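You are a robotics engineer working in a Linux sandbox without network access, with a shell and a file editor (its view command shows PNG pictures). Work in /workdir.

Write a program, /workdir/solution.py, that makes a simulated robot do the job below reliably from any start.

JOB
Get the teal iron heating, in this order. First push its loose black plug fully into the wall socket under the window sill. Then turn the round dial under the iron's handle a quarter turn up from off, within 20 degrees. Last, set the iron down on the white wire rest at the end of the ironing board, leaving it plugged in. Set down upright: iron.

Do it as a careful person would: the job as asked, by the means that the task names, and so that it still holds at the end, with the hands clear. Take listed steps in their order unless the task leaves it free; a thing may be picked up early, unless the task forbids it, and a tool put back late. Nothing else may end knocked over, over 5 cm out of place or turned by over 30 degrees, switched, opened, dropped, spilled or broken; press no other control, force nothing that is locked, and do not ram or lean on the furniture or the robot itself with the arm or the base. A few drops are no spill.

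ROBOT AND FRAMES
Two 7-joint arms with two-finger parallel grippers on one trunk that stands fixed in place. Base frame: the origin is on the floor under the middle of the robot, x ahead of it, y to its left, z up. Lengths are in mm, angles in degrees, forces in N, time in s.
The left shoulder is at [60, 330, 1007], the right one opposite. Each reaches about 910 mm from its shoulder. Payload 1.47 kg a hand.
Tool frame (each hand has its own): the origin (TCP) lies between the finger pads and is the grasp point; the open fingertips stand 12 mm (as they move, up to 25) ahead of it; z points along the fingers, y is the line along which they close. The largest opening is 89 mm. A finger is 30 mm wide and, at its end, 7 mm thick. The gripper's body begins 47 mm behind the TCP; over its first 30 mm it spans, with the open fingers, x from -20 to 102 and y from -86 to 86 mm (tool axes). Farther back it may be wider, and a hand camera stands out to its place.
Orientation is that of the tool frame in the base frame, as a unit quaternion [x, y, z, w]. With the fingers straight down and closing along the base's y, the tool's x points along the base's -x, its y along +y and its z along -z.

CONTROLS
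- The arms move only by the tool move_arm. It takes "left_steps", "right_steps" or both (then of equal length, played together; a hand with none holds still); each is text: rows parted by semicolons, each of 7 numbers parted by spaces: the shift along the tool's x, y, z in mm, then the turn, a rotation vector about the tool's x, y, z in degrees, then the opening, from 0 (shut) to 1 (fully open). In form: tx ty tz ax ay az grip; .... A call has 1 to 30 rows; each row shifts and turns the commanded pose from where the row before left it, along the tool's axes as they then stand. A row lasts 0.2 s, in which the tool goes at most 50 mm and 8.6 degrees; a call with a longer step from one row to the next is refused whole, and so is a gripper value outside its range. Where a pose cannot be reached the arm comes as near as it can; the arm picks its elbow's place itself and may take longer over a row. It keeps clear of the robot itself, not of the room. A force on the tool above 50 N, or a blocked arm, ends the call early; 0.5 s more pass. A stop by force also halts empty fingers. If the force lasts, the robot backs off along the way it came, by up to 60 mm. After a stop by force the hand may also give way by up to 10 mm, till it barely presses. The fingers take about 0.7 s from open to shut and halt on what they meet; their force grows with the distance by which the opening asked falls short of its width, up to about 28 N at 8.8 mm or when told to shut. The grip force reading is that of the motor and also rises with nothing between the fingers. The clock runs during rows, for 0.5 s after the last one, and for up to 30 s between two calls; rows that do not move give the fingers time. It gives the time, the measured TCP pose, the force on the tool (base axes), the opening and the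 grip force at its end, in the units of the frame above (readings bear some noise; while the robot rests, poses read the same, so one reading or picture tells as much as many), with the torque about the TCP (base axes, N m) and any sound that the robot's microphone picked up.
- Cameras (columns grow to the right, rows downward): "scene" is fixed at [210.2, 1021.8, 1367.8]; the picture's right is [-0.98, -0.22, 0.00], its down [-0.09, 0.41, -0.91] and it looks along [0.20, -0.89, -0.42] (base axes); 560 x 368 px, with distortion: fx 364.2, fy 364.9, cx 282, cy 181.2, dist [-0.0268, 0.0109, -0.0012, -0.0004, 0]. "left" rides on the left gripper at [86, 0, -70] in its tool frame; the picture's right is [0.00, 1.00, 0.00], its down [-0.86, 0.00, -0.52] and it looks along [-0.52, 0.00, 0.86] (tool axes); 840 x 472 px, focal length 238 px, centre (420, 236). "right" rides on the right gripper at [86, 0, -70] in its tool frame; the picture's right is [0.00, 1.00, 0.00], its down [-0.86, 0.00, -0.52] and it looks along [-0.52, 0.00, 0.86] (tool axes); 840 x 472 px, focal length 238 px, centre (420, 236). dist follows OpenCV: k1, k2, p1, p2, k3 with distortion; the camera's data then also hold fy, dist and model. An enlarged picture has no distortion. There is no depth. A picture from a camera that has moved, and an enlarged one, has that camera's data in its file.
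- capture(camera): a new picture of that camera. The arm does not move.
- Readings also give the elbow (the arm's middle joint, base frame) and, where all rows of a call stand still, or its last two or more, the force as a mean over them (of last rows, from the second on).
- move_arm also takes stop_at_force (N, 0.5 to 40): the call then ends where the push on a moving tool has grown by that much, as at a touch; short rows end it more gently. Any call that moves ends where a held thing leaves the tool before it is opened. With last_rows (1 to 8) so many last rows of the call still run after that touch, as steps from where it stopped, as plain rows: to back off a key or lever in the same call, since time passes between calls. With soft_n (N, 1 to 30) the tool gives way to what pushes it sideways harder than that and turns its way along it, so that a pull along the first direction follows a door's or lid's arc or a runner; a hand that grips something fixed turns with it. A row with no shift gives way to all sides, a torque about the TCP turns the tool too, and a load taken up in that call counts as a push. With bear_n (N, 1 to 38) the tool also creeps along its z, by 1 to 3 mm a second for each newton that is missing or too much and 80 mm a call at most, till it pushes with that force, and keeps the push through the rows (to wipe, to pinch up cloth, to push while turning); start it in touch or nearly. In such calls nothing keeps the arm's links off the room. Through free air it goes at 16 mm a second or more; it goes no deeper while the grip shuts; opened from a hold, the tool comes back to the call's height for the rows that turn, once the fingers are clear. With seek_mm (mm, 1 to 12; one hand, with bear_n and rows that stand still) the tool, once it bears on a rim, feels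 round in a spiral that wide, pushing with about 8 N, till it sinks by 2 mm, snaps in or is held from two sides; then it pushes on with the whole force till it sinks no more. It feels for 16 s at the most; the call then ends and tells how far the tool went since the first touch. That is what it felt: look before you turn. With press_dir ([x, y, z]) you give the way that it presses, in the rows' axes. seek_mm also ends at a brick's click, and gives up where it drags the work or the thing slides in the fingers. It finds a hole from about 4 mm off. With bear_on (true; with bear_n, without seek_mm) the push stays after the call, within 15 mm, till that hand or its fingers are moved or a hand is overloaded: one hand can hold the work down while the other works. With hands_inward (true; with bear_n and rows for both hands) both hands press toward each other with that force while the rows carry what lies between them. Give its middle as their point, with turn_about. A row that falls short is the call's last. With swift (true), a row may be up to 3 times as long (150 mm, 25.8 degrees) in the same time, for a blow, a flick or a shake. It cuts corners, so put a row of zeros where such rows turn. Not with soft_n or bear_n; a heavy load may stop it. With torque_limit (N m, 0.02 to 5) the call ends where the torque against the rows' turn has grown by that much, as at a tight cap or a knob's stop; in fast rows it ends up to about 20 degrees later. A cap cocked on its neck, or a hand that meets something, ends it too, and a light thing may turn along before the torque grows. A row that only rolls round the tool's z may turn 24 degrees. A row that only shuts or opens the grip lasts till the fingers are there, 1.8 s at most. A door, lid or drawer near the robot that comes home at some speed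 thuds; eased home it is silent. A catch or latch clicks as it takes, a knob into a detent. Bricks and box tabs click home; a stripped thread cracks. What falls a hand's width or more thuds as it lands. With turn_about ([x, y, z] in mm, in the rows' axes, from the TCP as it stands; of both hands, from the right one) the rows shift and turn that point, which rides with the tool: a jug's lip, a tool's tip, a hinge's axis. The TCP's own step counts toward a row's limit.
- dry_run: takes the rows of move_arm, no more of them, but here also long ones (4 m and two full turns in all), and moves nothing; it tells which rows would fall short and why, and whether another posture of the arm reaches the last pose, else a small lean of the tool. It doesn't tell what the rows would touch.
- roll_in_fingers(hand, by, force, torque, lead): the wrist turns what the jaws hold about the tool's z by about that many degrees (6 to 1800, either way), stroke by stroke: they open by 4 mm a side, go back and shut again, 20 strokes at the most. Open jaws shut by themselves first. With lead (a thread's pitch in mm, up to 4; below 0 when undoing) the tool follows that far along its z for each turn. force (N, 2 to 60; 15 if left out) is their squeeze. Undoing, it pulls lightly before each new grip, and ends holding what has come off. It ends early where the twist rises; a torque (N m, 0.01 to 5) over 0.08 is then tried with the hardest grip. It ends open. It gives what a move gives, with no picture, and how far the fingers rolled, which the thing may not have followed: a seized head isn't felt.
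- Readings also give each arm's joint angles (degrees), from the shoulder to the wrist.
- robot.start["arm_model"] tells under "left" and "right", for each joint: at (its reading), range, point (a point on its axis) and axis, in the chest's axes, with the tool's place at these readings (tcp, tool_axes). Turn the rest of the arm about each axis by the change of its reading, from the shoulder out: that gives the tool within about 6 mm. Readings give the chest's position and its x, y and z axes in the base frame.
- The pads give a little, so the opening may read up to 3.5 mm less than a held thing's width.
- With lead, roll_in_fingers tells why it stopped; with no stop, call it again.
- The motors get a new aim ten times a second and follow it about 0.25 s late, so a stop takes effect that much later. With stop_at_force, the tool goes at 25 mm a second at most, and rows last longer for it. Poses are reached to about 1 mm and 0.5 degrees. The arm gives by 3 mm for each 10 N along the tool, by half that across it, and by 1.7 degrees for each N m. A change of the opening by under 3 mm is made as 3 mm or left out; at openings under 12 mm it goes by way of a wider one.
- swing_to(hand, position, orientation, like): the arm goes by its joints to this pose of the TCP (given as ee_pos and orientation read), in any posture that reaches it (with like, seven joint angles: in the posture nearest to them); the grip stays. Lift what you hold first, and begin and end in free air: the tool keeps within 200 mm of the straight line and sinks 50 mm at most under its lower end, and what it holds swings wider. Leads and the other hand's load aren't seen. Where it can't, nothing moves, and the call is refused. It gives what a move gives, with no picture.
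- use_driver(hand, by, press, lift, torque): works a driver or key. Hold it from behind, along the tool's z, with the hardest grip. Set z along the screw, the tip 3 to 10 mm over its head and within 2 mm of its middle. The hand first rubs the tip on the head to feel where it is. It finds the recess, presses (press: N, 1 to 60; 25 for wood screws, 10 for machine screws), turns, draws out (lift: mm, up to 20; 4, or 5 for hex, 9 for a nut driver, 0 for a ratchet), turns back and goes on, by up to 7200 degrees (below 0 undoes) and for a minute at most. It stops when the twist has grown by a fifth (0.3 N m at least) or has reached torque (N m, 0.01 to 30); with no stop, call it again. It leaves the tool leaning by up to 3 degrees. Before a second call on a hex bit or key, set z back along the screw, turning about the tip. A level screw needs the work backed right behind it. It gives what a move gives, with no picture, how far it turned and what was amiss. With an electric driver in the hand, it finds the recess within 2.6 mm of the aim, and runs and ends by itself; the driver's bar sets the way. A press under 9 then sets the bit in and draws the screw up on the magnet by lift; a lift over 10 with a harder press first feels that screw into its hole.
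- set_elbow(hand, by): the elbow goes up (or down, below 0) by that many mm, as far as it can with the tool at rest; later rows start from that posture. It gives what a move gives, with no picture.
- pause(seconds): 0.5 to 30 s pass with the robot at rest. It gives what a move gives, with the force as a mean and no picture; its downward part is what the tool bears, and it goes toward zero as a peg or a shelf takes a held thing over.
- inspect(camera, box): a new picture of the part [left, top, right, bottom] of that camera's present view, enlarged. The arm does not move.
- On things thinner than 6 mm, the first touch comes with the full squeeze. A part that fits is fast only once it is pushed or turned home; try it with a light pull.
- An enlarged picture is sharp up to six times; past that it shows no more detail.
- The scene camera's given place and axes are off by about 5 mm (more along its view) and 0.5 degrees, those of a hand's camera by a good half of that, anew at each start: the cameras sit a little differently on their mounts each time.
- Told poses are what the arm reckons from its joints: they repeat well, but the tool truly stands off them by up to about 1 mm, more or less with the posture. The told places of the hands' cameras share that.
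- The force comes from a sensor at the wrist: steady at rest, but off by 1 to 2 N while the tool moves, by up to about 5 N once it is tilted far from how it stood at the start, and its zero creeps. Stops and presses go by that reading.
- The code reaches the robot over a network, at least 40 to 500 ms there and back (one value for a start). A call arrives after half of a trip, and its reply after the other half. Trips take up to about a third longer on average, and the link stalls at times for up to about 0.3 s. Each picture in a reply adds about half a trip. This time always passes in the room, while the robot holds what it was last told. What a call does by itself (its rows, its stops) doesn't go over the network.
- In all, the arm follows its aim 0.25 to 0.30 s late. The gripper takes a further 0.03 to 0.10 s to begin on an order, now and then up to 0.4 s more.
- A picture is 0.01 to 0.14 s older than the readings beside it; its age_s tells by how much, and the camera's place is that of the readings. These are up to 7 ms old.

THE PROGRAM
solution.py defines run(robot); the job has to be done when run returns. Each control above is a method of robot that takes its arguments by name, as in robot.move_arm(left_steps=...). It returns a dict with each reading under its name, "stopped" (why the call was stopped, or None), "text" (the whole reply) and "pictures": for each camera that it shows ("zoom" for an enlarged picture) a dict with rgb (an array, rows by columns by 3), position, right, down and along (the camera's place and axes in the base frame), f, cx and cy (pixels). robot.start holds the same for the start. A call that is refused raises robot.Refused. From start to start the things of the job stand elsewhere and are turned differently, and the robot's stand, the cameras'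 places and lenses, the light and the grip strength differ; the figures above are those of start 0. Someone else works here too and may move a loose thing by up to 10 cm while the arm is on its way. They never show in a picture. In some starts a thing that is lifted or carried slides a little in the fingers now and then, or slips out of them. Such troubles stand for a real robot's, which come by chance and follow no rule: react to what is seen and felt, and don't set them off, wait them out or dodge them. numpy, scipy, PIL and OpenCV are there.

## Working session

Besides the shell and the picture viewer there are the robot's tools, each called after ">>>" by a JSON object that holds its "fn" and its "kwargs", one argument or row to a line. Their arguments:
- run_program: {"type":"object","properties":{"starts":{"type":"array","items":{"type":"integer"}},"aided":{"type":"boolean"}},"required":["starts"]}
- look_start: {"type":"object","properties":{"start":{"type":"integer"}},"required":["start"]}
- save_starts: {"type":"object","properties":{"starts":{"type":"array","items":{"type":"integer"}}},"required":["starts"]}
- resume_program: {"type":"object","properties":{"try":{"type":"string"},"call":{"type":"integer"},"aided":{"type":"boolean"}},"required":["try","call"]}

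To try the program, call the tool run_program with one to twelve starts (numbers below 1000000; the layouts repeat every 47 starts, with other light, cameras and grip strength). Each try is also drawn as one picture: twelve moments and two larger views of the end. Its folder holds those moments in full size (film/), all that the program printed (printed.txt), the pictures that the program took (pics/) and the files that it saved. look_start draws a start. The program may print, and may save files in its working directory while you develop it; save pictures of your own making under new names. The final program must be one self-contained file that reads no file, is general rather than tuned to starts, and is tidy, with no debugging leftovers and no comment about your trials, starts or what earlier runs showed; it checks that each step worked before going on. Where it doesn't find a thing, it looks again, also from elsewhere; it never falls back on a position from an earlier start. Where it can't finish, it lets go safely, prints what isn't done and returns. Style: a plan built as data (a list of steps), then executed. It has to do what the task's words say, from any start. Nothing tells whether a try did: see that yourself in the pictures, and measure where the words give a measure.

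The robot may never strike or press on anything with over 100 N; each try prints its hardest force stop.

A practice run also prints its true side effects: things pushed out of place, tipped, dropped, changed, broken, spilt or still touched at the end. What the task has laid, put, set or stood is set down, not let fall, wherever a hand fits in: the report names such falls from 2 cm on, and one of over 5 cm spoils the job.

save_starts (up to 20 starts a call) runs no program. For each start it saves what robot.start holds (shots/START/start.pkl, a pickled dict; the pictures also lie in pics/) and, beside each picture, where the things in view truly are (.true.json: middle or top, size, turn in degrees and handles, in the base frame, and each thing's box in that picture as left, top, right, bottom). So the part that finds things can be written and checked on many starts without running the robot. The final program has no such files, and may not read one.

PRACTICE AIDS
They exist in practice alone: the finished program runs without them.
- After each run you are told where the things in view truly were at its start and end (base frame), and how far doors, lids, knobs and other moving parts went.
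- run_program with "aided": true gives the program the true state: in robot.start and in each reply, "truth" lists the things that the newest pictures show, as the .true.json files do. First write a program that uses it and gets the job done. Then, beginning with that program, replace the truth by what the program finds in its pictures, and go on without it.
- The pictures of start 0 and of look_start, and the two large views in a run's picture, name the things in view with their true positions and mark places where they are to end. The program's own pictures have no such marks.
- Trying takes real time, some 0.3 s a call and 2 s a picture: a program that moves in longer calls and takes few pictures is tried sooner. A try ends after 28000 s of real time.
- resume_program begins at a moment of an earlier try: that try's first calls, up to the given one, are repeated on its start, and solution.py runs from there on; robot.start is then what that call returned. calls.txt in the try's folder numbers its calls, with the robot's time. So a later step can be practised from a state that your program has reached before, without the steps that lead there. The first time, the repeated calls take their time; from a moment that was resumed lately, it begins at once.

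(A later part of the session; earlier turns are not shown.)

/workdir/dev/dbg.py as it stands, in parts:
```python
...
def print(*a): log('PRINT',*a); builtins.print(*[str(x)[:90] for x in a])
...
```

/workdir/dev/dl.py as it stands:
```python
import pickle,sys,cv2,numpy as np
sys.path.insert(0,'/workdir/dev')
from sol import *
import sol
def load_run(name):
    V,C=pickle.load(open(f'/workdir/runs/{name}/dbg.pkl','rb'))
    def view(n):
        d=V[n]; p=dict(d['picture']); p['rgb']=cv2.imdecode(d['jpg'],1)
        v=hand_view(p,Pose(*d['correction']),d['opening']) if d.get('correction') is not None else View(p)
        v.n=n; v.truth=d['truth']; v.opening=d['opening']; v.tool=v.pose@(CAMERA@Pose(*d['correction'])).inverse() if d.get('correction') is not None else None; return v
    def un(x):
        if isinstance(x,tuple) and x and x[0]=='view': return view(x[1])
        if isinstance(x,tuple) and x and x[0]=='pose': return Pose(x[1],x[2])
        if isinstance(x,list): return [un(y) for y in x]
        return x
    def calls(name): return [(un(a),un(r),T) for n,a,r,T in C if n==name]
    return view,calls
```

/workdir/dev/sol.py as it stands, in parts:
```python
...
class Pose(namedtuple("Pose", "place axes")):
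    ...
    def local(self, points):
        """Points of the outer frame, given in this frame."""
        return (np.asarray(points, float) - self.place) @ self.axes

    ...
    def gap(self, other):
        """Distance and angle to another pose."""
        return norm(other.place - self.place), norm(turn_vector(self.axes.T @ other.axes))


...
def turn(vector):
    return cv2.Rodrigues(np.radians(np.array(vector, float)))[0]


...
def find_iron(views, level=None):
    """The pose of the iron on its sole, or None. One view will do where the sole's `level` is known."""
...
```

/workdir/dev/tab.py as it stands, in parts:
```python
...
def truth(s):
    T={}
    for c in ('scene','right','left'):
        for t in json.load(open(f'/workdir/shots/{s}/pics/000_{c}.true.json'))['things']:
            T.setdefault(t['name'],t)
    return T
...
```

```bash
cd /workdir; cat dev/src/20_view.py
```

```text
# ---------------------------------------------------------------- pictures

class View:
    """A picture with the pose of its camera (x right, y down, z ahead)."""

    def __init__(self, picture, correction=None):
        self.rgb = np.asarray(picture["rgb"], np.float32)
        axes = np.column_stack([picture[k] for k in ("right", "down", "along")])
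        self.pose = Pose(np.array(picture["position"], float), Rotation.from_matrix(axes).as_matrix())
        if correction is not None:
            self.pose = self.pose @ correction
        self.f = picture["f"]
        self.centre = np.array([picture["cx"], picture["cy"]]) - 0.5
        self.grey = self.rgb.mean(axis=2)
        self.smooth = cv2.GaussianBlur(self.rgb, (0, 0), 0.9)
        self.open = np.pad(np.ones(np.array(self.grey.shape) - 6, np.float32), 3)

    @property
    def eye(self):
        return self.pose.place

    def project(self, points):
        q = self.pose.local(points)
        return q[..., :2] / np.maximum(q[..., 2:], 1e-3) * self.f + self.centre

    def rays(self, pixels):
        q = (np.asarray(pixels, float) - self.centre) / self.f
        return unit(np.concatenate([q, np.ones_like(q[..., :1])], -1) @ self.pose.axes.T)

    def on_plane(self, pixels, point, normal=Z):
        d = self.rays(pixels)
        return self.eye + d * ((point - self.eye) @ normal / (d @ normal))[..., None]

    def shows(self, points):
        """Whether the points lie within the picture, and not behind the camera's own hand."""
        return self.sample(self.open, points) > 0.99

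    def hide(self, corners):
        """Mark what lies behind a convex thing as hidden."""
        hull = cv2.convexHull(np.clip(self.project(corners), -1e4, 1e4).round().astype(np.int32))
        cv2.fillConvexPoly(self.open, hull, 0.0)

    def sample(self, image, points):
        """Values of `image`, which is laid out as this picture, where the points show."""
        uv = np.clip(self.project(points), -1e4, 1e4)
        count = uv.size // 2
        padded = np.resize(uv.reshape(-1, 2).astype(np.float32), (count // 1024 + 1, 1024, 2))
        values = cv2.remap(image, padded, None, cv2.INTER_LINEAR, borderMode=cv2.BORDER_REPLICATE)
        return values.reshape(-1, *image.shape[2:])[:count].reshape(uv.shape[:-1] + image.shape[2:])

    def pixels_per_mm(self, point):
        return self.f / self.pose.local(point)[2]


def meeting_point(eyes, directions):
    """The point nearest to all rays, and its largest distance from them."""
    across = np.eye(3) - np.einsum("ni,nj->nij", directions, directions)
    point = np.linalg.solve(across.sum(0), np.einsum("nij,nj->i", across, eyes))
    return point, norm(np.einsum("nij,nj->ni", across, point - np.array(eyes))).max()


class Part:
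    """A convex piece of a model: all within `radius` of the hull of `corners`.

    `tone` is +1 for a piece darker than what lies behind it, -1 for a lighter one and
    0 where it may be either. Pieces of the same or a higher `layer` hide its outline.
    """

    def __init__(self, corners, radius, tone=0, spacing=2.0, layer=0):
        self.corners = np.asarray(corners, float)
        self.radius, self.tone, self.spacing, self.layer = radius, tone, spacing, layer

    def sides(self, eye):
        """Start, end and outward normal of each straight side of the outline seen from `eye`."""
        d = self.corners - eye
        q = d @ axes_along(d.mean(0), np.array([0.48, 0.6, 0.64]))
        order = cv2.convexHull((1000 * q[:, :2] / q[:, 2:]).astype(np.float32), returnPoints=False)[:, 0]
        following = np.roll(order, -1)
        return self.corners[order], self.corners[following], unit(np.cross(d[following], d[order]))

    def outline(self, eye):
        """Points and outward normals, evenly spaced along the straight sides and the round corners."""
        start, end, normal = self.sides(eye)
        ray, following = unit(end - eye), np.roll(normal, -1, 0)
        onward = np.cross(normal, ray) * np.sign((np.cross(normal, ray) * (end - start)).sum(1))[:, None]
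        straight = norm(np.cross(end - start, ray))
        length = straight + self.radius * np.arccos(np.clip((normal * following).sum(1), -1, 1))
        at = np.arange(self.spacing / 2, length.sum(), self.spacing)
        side = np.minimum(np.searchsorted(np.cumsum(length), at), len(length) - 1)
        at -= (np.cumsum(length) - length)[side]
        share = np.minimum(at / np.maximum(straight[side], 1e-6), 1)[:, None]
        bend = np.maximum(at - straight[side], 0)[:, None] / self.radius
        normals = np.cos(bend) * normal[side] + np.sin(bend) * onward[side]
        return start[side] + share * (end - start)[side] + self.radius * normals, normals

    def covers(self, eye, points, margin=0.7):
        """Whether the points show within this piece's outline, or within `margin` of it."""
        start, end, normal = self.sides(eye)
        seen, first = unit(points - eye), unit(start - eye)
        side, off = unit(end - eye) - first, seen[:, None] - first
        share = np.clip((off * side).sum(2) / np.maximum((side * side).sum(1), 1e-12), 0, 1)
        distance = norm(off - share[..., None] * side) * norm(start + share[..., None] * (end - start) - eye)
        return ((seen @ normal.T).max(1) < 0) | (distance.min(1) < self.radius + margin)


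def tracer(parts, solid=True):
    """A function that gives points, normals, tones and part numbers of a model's outline."""
    def trace(view, pose):
        eye, pieces = pose.local(view.eye), []
        for number, part in enumerate(parts):
            points, normals = part.outline(eye)
            keep = np.ones(len(points), bool)
            for other in parts:
                if solid and other is not part and other.layer >= part.layer:
                    keep &= ~other.covers(eye, points)
            pieces.append((points[keep], normals[keep], np.full(keep.sum(), part.tone), np.full(keep.sum(), number)))
        columns = [np.concatenate(column) for column in zip(*pieces)]
        keep = view.shows(pose.of(columns[0]))
        return [column[keep] for column in columns]
    return trace


def edge_search(view, points, normals, tones, reach, faint):
    """For each outline point: how far out along its normal an edge lies, and how clear it is (0..1)."""
    pixel = 1 / view.pixels_per_mm(points.mean(0))
    step = max(pixel / 2, reach / 12)
    span = max(2, round(max(1.5 * pixel, 0.35) / step))
    count = int(np.ceil(reach / step))
    offsets = np.arange(-count - span, count + span + 1) * step
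    along = 2 * pixel * np.cross(normals, unit(points - view.eye))[:, None]
    places = points[:, None] + offsets[:, None] * normals[:, None]
    profile = view.sample(view.smooth, np.array([places - along, places, places + along])).mean(0) + 30

    def edge_strength(levels):
        rise = levels[:, 2 * span:] - levels[:, :-2 * span]
        light = rise.mean(2)
        tint = norm(rise - light[..., None])
        return np.where(tones[:, None] == 0, abs(light), light * tones[:, None]) + 1.5 * tint

    contrast, slope = edge_strength(np.log(profile)), edge_strength(profile)
    offsets = offsets[span:-span]
    rows = np.arange(len(points))
    best = (contrast * np.exp(-0.7 * (offsets / reach) ** 2)).argmax(1)
    for _ in range(4):
        centre = np.clip(best, 1, len(offsets) - 2)
        near = slope[rows[:, None], centre[:, None] + [-1, 0, 1]]
        best = centre + near.argmax(1) - 1
    bend = np.minimum(near[:, 0] - 2 * near[:, 1] + near[:, 2], -1e-6)
    shift = offsets[centre] + step * np.clip((near[:, 0] - near[:, 2]) / (2 * bend), -1, 1)
    clear = np.clip(contrast[rows, centre], 0, None) ** 2
    return shift, clear / (clear + faint ** 2)


Fit = namedtuple("Fit", "pose marks parts")


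def fit_outline(views, trace, pose, reaches, spread=(20, 20, 20, 30, 30, 30), prior=None, play=0.01, faint=0.13):
    """Move a model until its outline lies on the pictures' edges.

    `trace(view, pose)` gives the outline in the model's frame. `spread` tells how far the
    pose may be off `prior` (three shifts and three turns, in the model's axes), and `play`
    how far each camera may stand off its told place. An edge whose contrast is `faint` counts
    half. The marks tell for each outline point how well it ends on an edge (0..1).
    """
    prior = prior or pose
    stiffness = 1 / np.r_[spread, np.full(3 * len(views), play)] ** 2
    slack = np.zeros((len(views), 3))
    for reach in reaches:
        found = []
        for k, view in enumerate(views):
            seen = pose.shifted(pose.axes @ slack[k])
            points, normals, tones, parts = trace(view, seen)
            if len(points):
                slopes = np.hstack([normals, np.radians(np.cross(points, normals)),
                                    np.kron(np.eye(len(views))[k], normals)])
                edges = edge_search(view, seen.of(points), normals @ pose.axes.T, tones, reach, faint)
                found.append((slopes, parts, *edges))
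        if not found:
            return Fit(pose, np.zeros(1), np.zeros(1))
        slopes, parts, shifts, clear = map(np.concatenate, zip(*found))
        back = pose.inverse() @ prior
        pull = stiffness * np.r_[back.place, turn_vector(back.axes), -slack.ravel()]
        move, scale = np.zeros(len(stiffness)), reach / 3
        for _ in range(4):
            weighted = slopes.T * clear / (1 + ((shifts - slopes @ move) / scale) ** 2) / max(scale, 0.7) ** 2
            move = np.linalg.solve(weighted @ slopes + np.diag(stiffness), weighted @ shifts + pull)
        pose = pose @ Pose(move[:3], turn(move[3:6]))
        slack += move[6:].reshape(-1, 3)
    return Fit(pose, clear * np.exp(-((shifts - slopes @ move) / (reach / 2)) ** 2), parts)
```

```bash
cd /workdir; cat > /tmp/t.py <<'E'
import sys,time,glob; sys.path.insert(0,'dev')
from dl import *
for r in sorted(glob.glob('runs/02[67]*')+glob.glob('runs/018*')+glob.glob('runs/014*')):
    r=r[5:]
    view,calls=load_run(r)
    for a,res,T in calls('reach_over_iron'):
        v,p=a[0][0],a[1]; t=time.time()
        f=find_iron([v],p.place[2]); tr=v.truth['iron']
        true=Pose(np.r_[tr['centre'][:2],879],turn(tr['yaw']*Z))
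        print(r,'prior',true.local(p.place).round(1),'fit',true.local(res.place).round(1),'find',None if f is None else (true.local(f.place).round(1),round(f.gap(true)[1],1)),'%.1fs'%(time.time()-t))
E
python3 /tmp/t.py
```

```text
014_start14 prior [ 0.  -1.2 -0.5] fit [-0.9  0.1 -1. ] find None 0.3s
014_start14 prior [-0.  -1.4 -0.7] fit [ 0.3 -0.8 -1. ] find None 0.2s
014_start2 prior [0.9 0.2 0.1] fit [-1.   0.5  0.2] find None 0.2s
014_start2 prior [ 0.9  0.7 -0.1] fit [-0.1  0.7 -0.5] find None 0.2s
014_start3 prior [-0.3 -1.  -0.5] fit [-0.2  0.1 -0.7] find None 0.2s
014_start3 prior [-0.2 -1.4 -0.3] fit [-1.  -1.3 -0.8] find None 0.2s
014_start3 prior [-0.7 -1.2 -0.6] fit [ 0.1  0.2 -0.6] find None 0.2s
014_start5 prior [0.2 1.2 0.2] fit [-0.1  0.4  0.4] find None 0.2s
014_start5 prior [ 0.2  1.6 -0. ] fit [-1.7  1.  -0.5] find None 0.2s
018_start13 prior [-0.6  0.  -1.2] fit [-1.  -0.1 -1.3] find None 0.2s
018_start13 prior [-0.5 -0.  -1. ] fit [-1.6 -0.4 -1. ] find None 0.2s
018_start17 prior [-0.9  0.5  0.2] fit [-2.  -0.3  0.1] find None 0.2s
018_start17 prior [-0.7  0.1  0.2] fit [ 0.2 -0.7 -0.3] find (array([ 2.5, -0.6, -1.8]), np.float64(0.6)) 0.2s
018_start17 prior [ 0.7 -0.7 -0.2] fit [3.5 0.1 0. ] find None 0.3s
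018_start18 prior [-0.5 -0.9 -1. ] fit [-1.1 -1.3 -0.9] find None 0.2s
018_start18 prior [-0.2 -1.6 -0.8] fit [-0.3 -0.4 -0.6] find None 0.2s
026_start18 prior [-0.6 -1.3 -1. ] fit [-1.2 -1.6 -1. ] find None 0.2s
026_start18 prior [-1.3 -1.6 -0.8] fit [-1.4 -1.4 -0.9] find None 0.3s
026_start18 prior [-0.7 -1.9 -1.3] fit [-0.6 -1.2 -1.8] find None 0.3s
026_start18 prior [ 1.2  1.7 -0.9] fit [ 1.6  1.1 -1.1] find None 0.2s
026_start3 prior [-0.3 -0.8 -0.3] fit [-0.5  0.2 -0.5] find None 0.2s
026_start3 prior [-0.  -1.4 -0.2] fit [-0.8 -1.4 -0.6] find None 0.3s
026_start3 prior [-0.6 -0.9 -0.5] fit [ 0.2  0.5 -0.6] find None 0.2s
026_start7 prior [0.1 0.4 0.6] fit [-1.4 -0.1  0.4] find None 0.3s
026_start7 prior [-1.6  0.9 -0.1] fit [-0.8  0.4 -0.2] find None 0.2s
026_start7 prior [ 0.6 -1.1 -0.6] fit [ 1.6  0.1 -0.2] find None 0.3s
026_start9 prior [ 0.5  0.3 -0.4] fit [-0.1  0.  -0.8] find None 0.3s
026_start9 prior [ 0.7 -0.2 -0.2] fit [ 0.2  0.2 -0.7] find None 0.3s
026_start9 prior [-0.  -0.2 -0.4] fit [-0.8 -0.1 -0.9] find None 0.3s
027_start10 prior [ 0.2 -0.1 -0. ] fit [ 0.4  0.5 -0.4] find None 0.3s
027_start10 prior [ 0.6  0.4 -0.1] fit [ 1.7  0.5 -0.6] find None 0.3s
027_start10 prior [-0.4 -1.2 -0.3] fit [ 0.1 -0.3 -0.7] find None 0.3s
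027_start4 prior [-0.5 -0.5 -0.2] fit [-1.4 -0.5 -0. ] find None 0.2s
027_start4 prior [-0.2 -0.9 -0.1] fit [ 0.2 -0.1 -0.5] find None 0.3s
027_start6 prior [-0.1 -0.4  0.4] fit [-0.3  0.4  0.2] find None 0.2s
027_start6 prior [ 0.1  0.5 -0.1] fit [ 0.1  0.4 -0.2] find None 0.2s
027_start6 prior [ 0.2 -0.2 -0.1] fit [ 0.7 -0.6 -0.5] find None 0.3s
027_start6 prior [ 0.3 -0.6  0.2] fit [ 0.9 -0.9 -0. ] find None 0.2s
```

```bash
cd /workdir && ls dev dev/src runs | head -150 && wc -l dev/src/*.py && cat dev/build.sh
```

```text
dev:
base.py
brief.sh
build.sh
cam.py
dbg.py
dl.py
draw.py
e1.py
e10.py
e11.py
e12.py
e13.py
e14.py
e15.py
e16.py
e17.py
e18.py
e19.py
e2.py
e3.py
e4.py
e5.py
ed.py
fing.py
held3.pkl
iron.npy
ironfit.py
mont.py
only_locate.py
ortho.py
show.py
sol.py
src
src_013
src_016
src_017
src_023
src_026
t_carve.py
t_cord.py
t_cordshape.py
t_held.py
t_held2.py
t_held3.py
t_held4.py
t_mani.py
t_null.py
t_pins.py
t_plug.py
t_room.py
t_room2.py
t_room3.py
t_room4.py
t_room5.py
t_sock.py
t_start.py
t_top.py
t_top2.py
tab.py
v
x.py
xjob.py
xlib.py

dev/src:
10_geom.py
20_view.py
30_gripper.py
40_find.py
50_arm.py
60_room.py
70_job.py
80_plan.py

runs:
002_start1
003_start10
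004_start0
004_start11
004_start2
004_start3
004_start4
004_start5
004_start6
004_start7
004_start8
004_start9
005_start6
006_start11
007_start11
008_start11
009_start11
010_start11
011_start11
012_start11
013_start0
013_start11
013_start9
014_start14
014_start2
014_start3
014_start5
014_start7
014_start8
015_start12
015_start13
015_start15
015_start16
015_start17
015_start18
015_start19
015_start56
015_start57
016_start7
017_start16
017_start5
017_start7
017_start8
018_start1
018_start13
018_start16
018_start17
018_start18
018_start7
019_start1
020_start1
021_start7
022_start7
023_start18
024_start7
025_start18
026_start16
026_start18
026_start3
026_start7
026_start9
027_start10
027_start12
027_start16
027_start4
027_start6
028_start12
029_start12
030_start12
031_start12
  101 dev/src/10_geom.py
  191 dev/src/20_view.py
   55 dev/src/30_gripper.py
  389 dev/src/40_find.py
  207 dev/src/50_arm.py
  112 dev/src/60_room.py
  709 dev/src/70_job.py
   47 dev/src/80_plan.py
 1811 total
#!/bin/bash
# build.sh [extra files appended]  -> solution.py ; always writes dev/sol.py (importable)
cd /workdir; cat dev/src/*.py > dev/sol.py; [ "$1" = "-" ] && exit; cat dev/sol.py "$@" > solution.py; python3 -m py_compile solution.py
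```

```bash
cd /workdir && cat dev/src/10_geom.py dev/src/20_view.py dev/src/30_gripper.py
```

```text
"""Plug the iron in, turn its dial a quarter turn and set it on the wire rest.

Lengths are in mm and angles in degrees, unless a name says otherwise. A pose is a
Pose(place, axes) in the base frame; the columns of `axes` are its x, y and z.
"""
import itertools
from collections import namedtuple
from contextlib import suppress

import cv2
import numpy as np
from scipy import ndimage
from scipy.spatial.transform import Rotation

X, Y, Z = np.eye(3)


class Trouble(Exception):
    """A step did not work."""


# ---------------------------------------------------------------- geometry

class Pose(namedtuple("Pose", "place axes")):
    def __matmul__(self, other):
        return Pose(self.of(other.place), self.axes @ other.axes)

    def of(self, points):
        """Points of this frame, given in the outer frame."""
        return np.asarray(points, float) @ self.axes.T + self.place

    def local(self, points):
        """Points of the outer frame, given in this frame."""
        return (np.asarray(points, float) - self.place) @ self.axes

    def inverse(self):
        return Pose(-self.place @ self.axes, self.axes.T)

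    def shifted(self, by):
        return Pose(self.place + by, self.axes)

    def ahead(self, by):
        return self.shifted(by * self.axes[:, 2])

    def turned(self, rotation, about):
        return Pose(about + rotation @ (self.place - about), rotation @ self.axes)

    def gap(self, other):
        """Distance and angle to another pose."""
        return norm(other.place - self.place), norm(turn_vector(self.axes.T @ other.axes))


def norm(v):
    return np.linalg.norm(v, axis=-1)


def unit(v):
    v = np.asarray(v, float)
    return v / np.maximum(norm(v), 1e-12)[..., None]


def turn(vector):
    return cv2.Rodrigues(np.radians(np.array(vector, float)))[0]


def turn_vector(rotation):
    return Rotation.from_matrix(rotation).as_rotvec(degrees=True)


def axes_along(z, x_near):
    z = unit(z)
    x = unit(x_near - np.dot(x_near, z) * z)
    return np.column_stack([x, np.cross(z, x), z])


def facing_down(camera_heading):
    return axes_along(-Z, turn(camera_heading * Z) @ X)


def heading(v):
    return np.degrees(np.arctan2(v[1], v[0]))


def wrap(angle):
    return (angle + 180) % 360 - 180


def box_distance(points, low, high):
    outside = np.maximum(np.subtract(low, points), np.subtract(points, high))
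    return norm(np.maximum(outside, 0)) + np.minimum(outside.max(-1), 0)


def grid(*ranges):
    return np.array(list(itertools.product(*ranges)), float)


def circle(radius, z=0.0, count=24):
    a = np.arange(count) * 2 * np.pi / count
    return np.column_stack([radius * np.cos(a), radius * np.sin(a), np.full(count, float(z))])


# ---------------------------------------------------------------- pictures

class View:
    """A picture with the pose of its camera (x right, y down, z ahead)."""

    def __init__(self, picture, correction=None):
        self.rgb = np.asarray(picture["rgb"], np.float32)
        axes = np.column_stack([picture[k] for k in ("right", "down", "along")])
        self.pose = Pose(np.array(picture["position"], float), Rotation.from_matrix(axes).as_matrix())
        if correction is not None:
            self.pose = self.pose @ correction
        self.f = picture["f"]
        self.centre = np.array([picture["cx"], picture["cy"]]) - 0.5
        self.grey = self.rgb.mean(axis=2)
        self.smooth = cv2.GaussianBlur(self.rgb, (0, 0), 0.9)
        self.open = np.pad(np.ones(np.array(self.grey.shape) - 6, np.float32), 3)

    @property
    def eye(self):
        return self.pose.place

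    def project(self, points):
        q = self.pose.local(points)
        return q[..., :2] / np.maximum(q[..., 2:], 1e-3) * self.f + self.centre

    def rays(self, pixels):
        q = (np.asarray(pixels, float) - self.centre) / self.f
        return unit(np.concatenate([q, np.ones_like(q[..., :1])], -1) @ self.pose.axes.T)

    def on_plane(self, pixels, point, normal=Z):
        d = self.rays(pixels)
        return self.eye + d * ((point - self.eye) @ normal / (d @ normal))[..., None]

    def shows(self, points):
        """Whether the points lie within the picture, and not behind the camera's own hand."""
        return self.sample(self.open, points) > 0.99

    def hide(self, corners):
        """Mark what lies behind a convex thing as hidden."""
        hull = cv2.convexHull(np.clip(self.project(corners), -1e4, 1e4).round().astype(np.int32))
        cv2.fillConvexPoly(self.open, hull, 0.0)

    def sample(self, image, points):
        """Values of `image`, which is laid out as this picture, where the points show."""
        uv = np.clip(self.project(points), -1e4, 1e4)
        count = uv.size // 2
        padded = np.resize(uv.reshape(-1, 2).astype(np.float32), (count // 1024 + 1, 1024, 2))
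        values = cv2.remap(image, padded, None, cv2.INTER_LINEAR, borderMode=cv2.BORDER_REPLICATE)
        return values.reshape(-1, *image.shape[2:])[:count].reshape(uv.shape[:-1] + image.shape[2:])

    def pixels_per_mm(self, point):
        return self.f / self.pose.local(point)[2]


def meeting_point(eyes, directions):
    """The point nearest to all rays, and its largest distance from them."""
    across = np.eye(3) - np.einsum("ni,nj->nij", directions, directions)
    point = np.linalg.solve(across.sum(0), np.einsum("nij,nj->i", across, eyes))
    return point, norm(np.einsum("nij,nj->ni", across, point - np.array(eyes))).max()


class Part:
    """A convex piece of a model: all within `radius` of the hull of `corners`.

    `tone` is +1 for a piece darker than what lies behind it, -1 for a lighter one and
    0 where it may be either. Pieces of the same or a higher `layer` hide its outline.
    """

    def __init__(self, corners, radius, tone=0, spacing=2.0, layer=0):
        self.corners = np.asarray(corners, float)
        self.radius, self.tone, self.spacing, self.layer = radius, tone, spacing, layer

    def sides(self, eye):
        """Start, end and outward normal of each straight side of the outline seen from `eye`."""
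        d = self.corners - eye
        q = d @ axes_along(d.mean(0), np.array([0.48, 0.6, 0.64]))
        order = cv2.convexHull((1000 * q[:, :2] / q[:, 2:]).astype(np.float32), returnPoints=False)[:, 0]
        following = np.roll(order, -1)
        return self.corners[order], self.corners[following], unit(np.cross(d[following], d[order]))

    def outline(self, eye):
        """Points and outward normals, evenly spaced along the straight sides and the round corners."""
        start, end, normal = self.sides(eye)
        ray, following = unit(end - eye), np.roll(normal, -1, 0)
        onward = np.cross(normal, ray) * np.sign((np.cross(normal, ray) * (end - start)).sum(1))[:, None]
        straight = norm(np.cross(end - start, ray))
        length = straight + self.radius * np.arccos(np.clip((normal * following).sum(1), -1, 1))
        at = np.arange(self.spacing / 2, length.sum(), self.spacing)
        side = np.minimum(np.searchsorted(np.cumsum(length), at), len(length) - 1)
        at -= (np.cumsum(length) - length)[side]
        share = np.minimum(at / np.maximum(straight[side], 1e-6), 1)[:, None]
        bend = np.maximum(at - straight[side], 0)[:, None] / self.radius
        normals = np.cos(bend) * normal[side] + np.sin(bend) * onward[side]
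        return start[side] + share * (end - start)[side] + self.radius * normals, normals

    def covers(self, eye, points, margin=0.7):
        """Whether the points show within this piece's outline, or within `margin` of it."""
        start, end, normal = self.sides(eye)
        seen, first = unit(points - eye), unit(start - eye)
        side, off = unit(end - eye) - first, seen[:, None] - first
        share = np.clip((off * side).sum(2) / np.maximum((side * side).sum(1), 1e-12), 0, 1)
        distance = norm(off - share[..., None] * side) * norm(start + share[..., None] * (end - start) - eye)
        return ((seen @ normal.T).max(1) < 0) | (distance.min(1) < self.radius + margin)


def tracer(parts, solid=True):
    """A function that gives points, normals, tones and part numbers of a model's outline."""
    def trace(view, pose):
        eye, pieces = pose.local(view.eye), []
        for number, part in enumerate(parts):
            points, normals = part.outline(eye)
            keep = np.ones(len(points), bool)
            for other in parts:
                if solid and other is not part and other.layer >= part.layer:
                    keep &= ~other.covers(eye, points)
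            pieces.append((points[keep], normals[keep], np.full(keep.sum(), part.tone), np.full(keep.sum(), number)))
        columns = [np.concatenate(column) for column in zip(*pieces)]
        keep = view.shows(pose.of(columns[0]))
        return [column[keep] for column in columns]
    return trace


def edge_search(view, points, normals, tones, reach, faint):
    """For each outline point: how far out along its normal an edge lies, and how clear it is (0..1)."""
    pixel = 1 / view.pixels_per_mm(points.mean(0))
    step = max(pixel / 2, reach / 12)
    span = max(2, round(max(1.5 * pixel, 0.35) / step))
    count = int(np.ceil(reach / step))
    offsets = np.arange(-count - span, count + span + 1) * step
    along = 2 * pixel * np.cross(normals, unit(points - view.eye))[:, None]
    places = points[:, None] + offsets[:, None] * normals[:, None]
    profile = view.sample(view.smooth, np.array([places - along, places, places + along])).mean(0) + 30

    def edge_strength(levels):
        rise = levels[:, 2 * span:] - levels[:, :-2 * span]
        light = rise.mean(2)
        tint = norm(rise - light[..., None])
        return np.where(tones[:, None] == 0, abs(light), light * tones[:, None]) + 1.5 * tint

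    contrast, slope = edge_strength(np.log(profile)), edge_strength(profile)
    offsets = offsets[span:-span]
    rows = np.arange(len(points))
    best = (contrast * np.exp(-0.7 * (offsets / reach) ** 2)).argmax(1)
    for _ in range(4):
        centre = np.clip(best, 1, len(offsets) - 2)
        near = slope[rows[:, None], centre[:, None] + [-1, 0, 1]]
        best = centre + near.argmax(1) - 1
    bend = np.minimum(near[:, 0] - 2 * near[:, 1] + near[:, 2], -1e-6)
    shift = offsets[centre] + step * np.clip((near[:, 0] - near[:, 2]) / (2 * bend), -1, 1)
    clear = np.clip(contrast[rows, centre], 0, None) ** 2
    return shift, clear / (clear + faint ** 2)


Fit = namedtuple("Fit", "pose marks parts")


def fit_outline(views, trace, pose, reaches, spread=(20, 20, 20, 30, 30, 30), prior=None, play=0.01, faint=0.13):
    """Move a model until its outline lies on the pictures' edges.

    `trace(view, pose)` gives the outline in the model's frame. `spread` tells how far the
    pose may be off `prior` (three shifts and three turns, in the model's axes), and `play`
    how far each camera may stand off its told place. An edge whose contrast is `faint` counts
    half. The marks tell for each outline point how well it ends on an edge (0..1).
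    """
    prior = prior or pose
    stiffness = 1 / np.r_[spread, np.full(3 * len(views), play)] ** 2
    slack = np.zeros((len(views), 3))
    for reach in reaches:
        found = []
        for k, view in enumerate(views):
            seen = pose.shifted(pose.axes @ slack[k])
            points, normals, tones, parts = trace(view, seen)
            if len(points):
                slopes = np.hstack([normals, np.radians(np.cross(points, normals)),
                                    np.kron(np.eye(len(views))[k], normals)])
                edges = edge_search(view, seen.of(points), normals @ pose.axes.T, tones, reach, faint)
                found.append((slopes, parts, *edges))
        if not found:
            return Fit(pose, np.zeros(1), np.zeros(1))
        slopes, parts, shifts, clear = map(np.concatenate, zip(*found))
        back = pose.inverse() @ prior
        pull = stiffness * np.r_[back.place, turn_vector(back.axes), -slack.ravel()]
        move, scale = np.zeros(len(stiffness)), reach / 3
        for _ in range(4):
            weighted = slopes.T * clear / (1 + ((shifts - slopes @ move) / scale) ** 2) / max(scale, 0.7) ** 2
            move = np.linalg.solve(weighted @ slopes + np.diag(stiffness), weighted @ shifts + pull)
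        pose = pose @ Pose(move[:3], turn(move[3:6]))
        slack += move[6:].reshape(-1, 3)
    return Fit(pose, clear * np.exp(-((shifts - slopes @ move) / (reach / 2)) ** 2), parts)


# ---------------------------------------------------------------- the gripper

FULL_OPENING = 88.9
CAMERA = Pose(np.array([86.0, 0, -70]), axes_along([-0.517, 0, 0.856], Y))


def fingertip(opening):
    """How far the fingertips stand ahead of the TCP."""
    return np.sqrt(55 ** 2 - (opening / 2 - 9) ** 2) - 29.7


def finger_edges(opening):
    """Tracer for the edges of the fingers that the hand's own camera sees against the room."""
    tip, y = fingertip(opening), opening / 2
    lines = np.array([[[-11, y, tip - 1.2], [11, y, tip - 1.2]],
                      [[-15, y, tip - 26], [-15, y, tip - 5]],
                      [[16, y + 6.5, tip - 13], [16, y + 6.5, tip - 4]],
                      [[14.7, y + 2.8, tip - 1.5], [14.7, y + 5.8, tip - 1.5]]])
    outward = np.array([[0, -1, 1], [-1, -1, 0], [1, 1, 0], [1, 0, 1]])
    share = np.linspace(0, 1, 10)[:, None, None]
    points = (lines[:, 0] + share * (lines[:, 1] - lines[:, 0])).reshape(-1, 3)
    points, along, outward = (np.vstack([v, v * [1, -1, 1]]) for v in (
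        points, np.tile(lines[:, 1] - lines[:, 0], (10, 1)), np.tile(outward, (10, 1))))

    def trace(view, pose):
        normals = unit(np.cross(along, points - pose.local(view.eye)))
        normals *= np.sign((normals * outward).sum(1))[:, None]
        return points, normals, np.ones(len(points)), np.zeros(len(points))
    return trace


def camera_correction(view, opening):
    """How the camera truly sits on its hand, judged by where it shows the fingers; and how sure."""
    told = view.pose @ CAMERA.inverse()
    trace = finger_edges(opening)
    fits = [fit_outline([view], trace, told.shifted(told.axes @ nudge), (5, 3, 2, 1.2, 1, 1),
                        (3, 3, 3, 0.3, 0.3, 0.3), told) for nudge in (0 * X, 3 * X, -3 * X, 3 * Y, -3 * Y)]
    best = max(fits, key=lambda fit: fit.marks.mean())
    return CAMERA.inverse() @ best.pose.inverse() @ view.pose, best.marks.mean()


def hand_view(picture, correction, opening):
    """A hand camera's picture, with the camera's true place and the hand itself masked."""
    view = View(picture, correction)
    tool = view.pose @ (CAMERA @ correction).inverse()
    tip, y = fingertip(opening), opening / 2
    for side in (-1, 1):
        view.hide(tool.of(grid([-17, 17], [y - 1, y + 8], [tip - 45, tip + 1]) * [1, side, 1]))
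        view.hide(tool.of(grid([-10, 10], [y, y + 13], [tip - 45, tip - 8]) * [1, side, 1]))
        view.hide(tool.of(np.vstack([grid([-20, 20], [y + 2, y + 38], [tip - 62, tip - 38]),
                                     grid([-20, 20], [10, 65], [-75])]) * [1, side, 1]))
    view.hide(tool.of(grid([-24, 24], [-60, 60], [-90, -46])))
    return view
```

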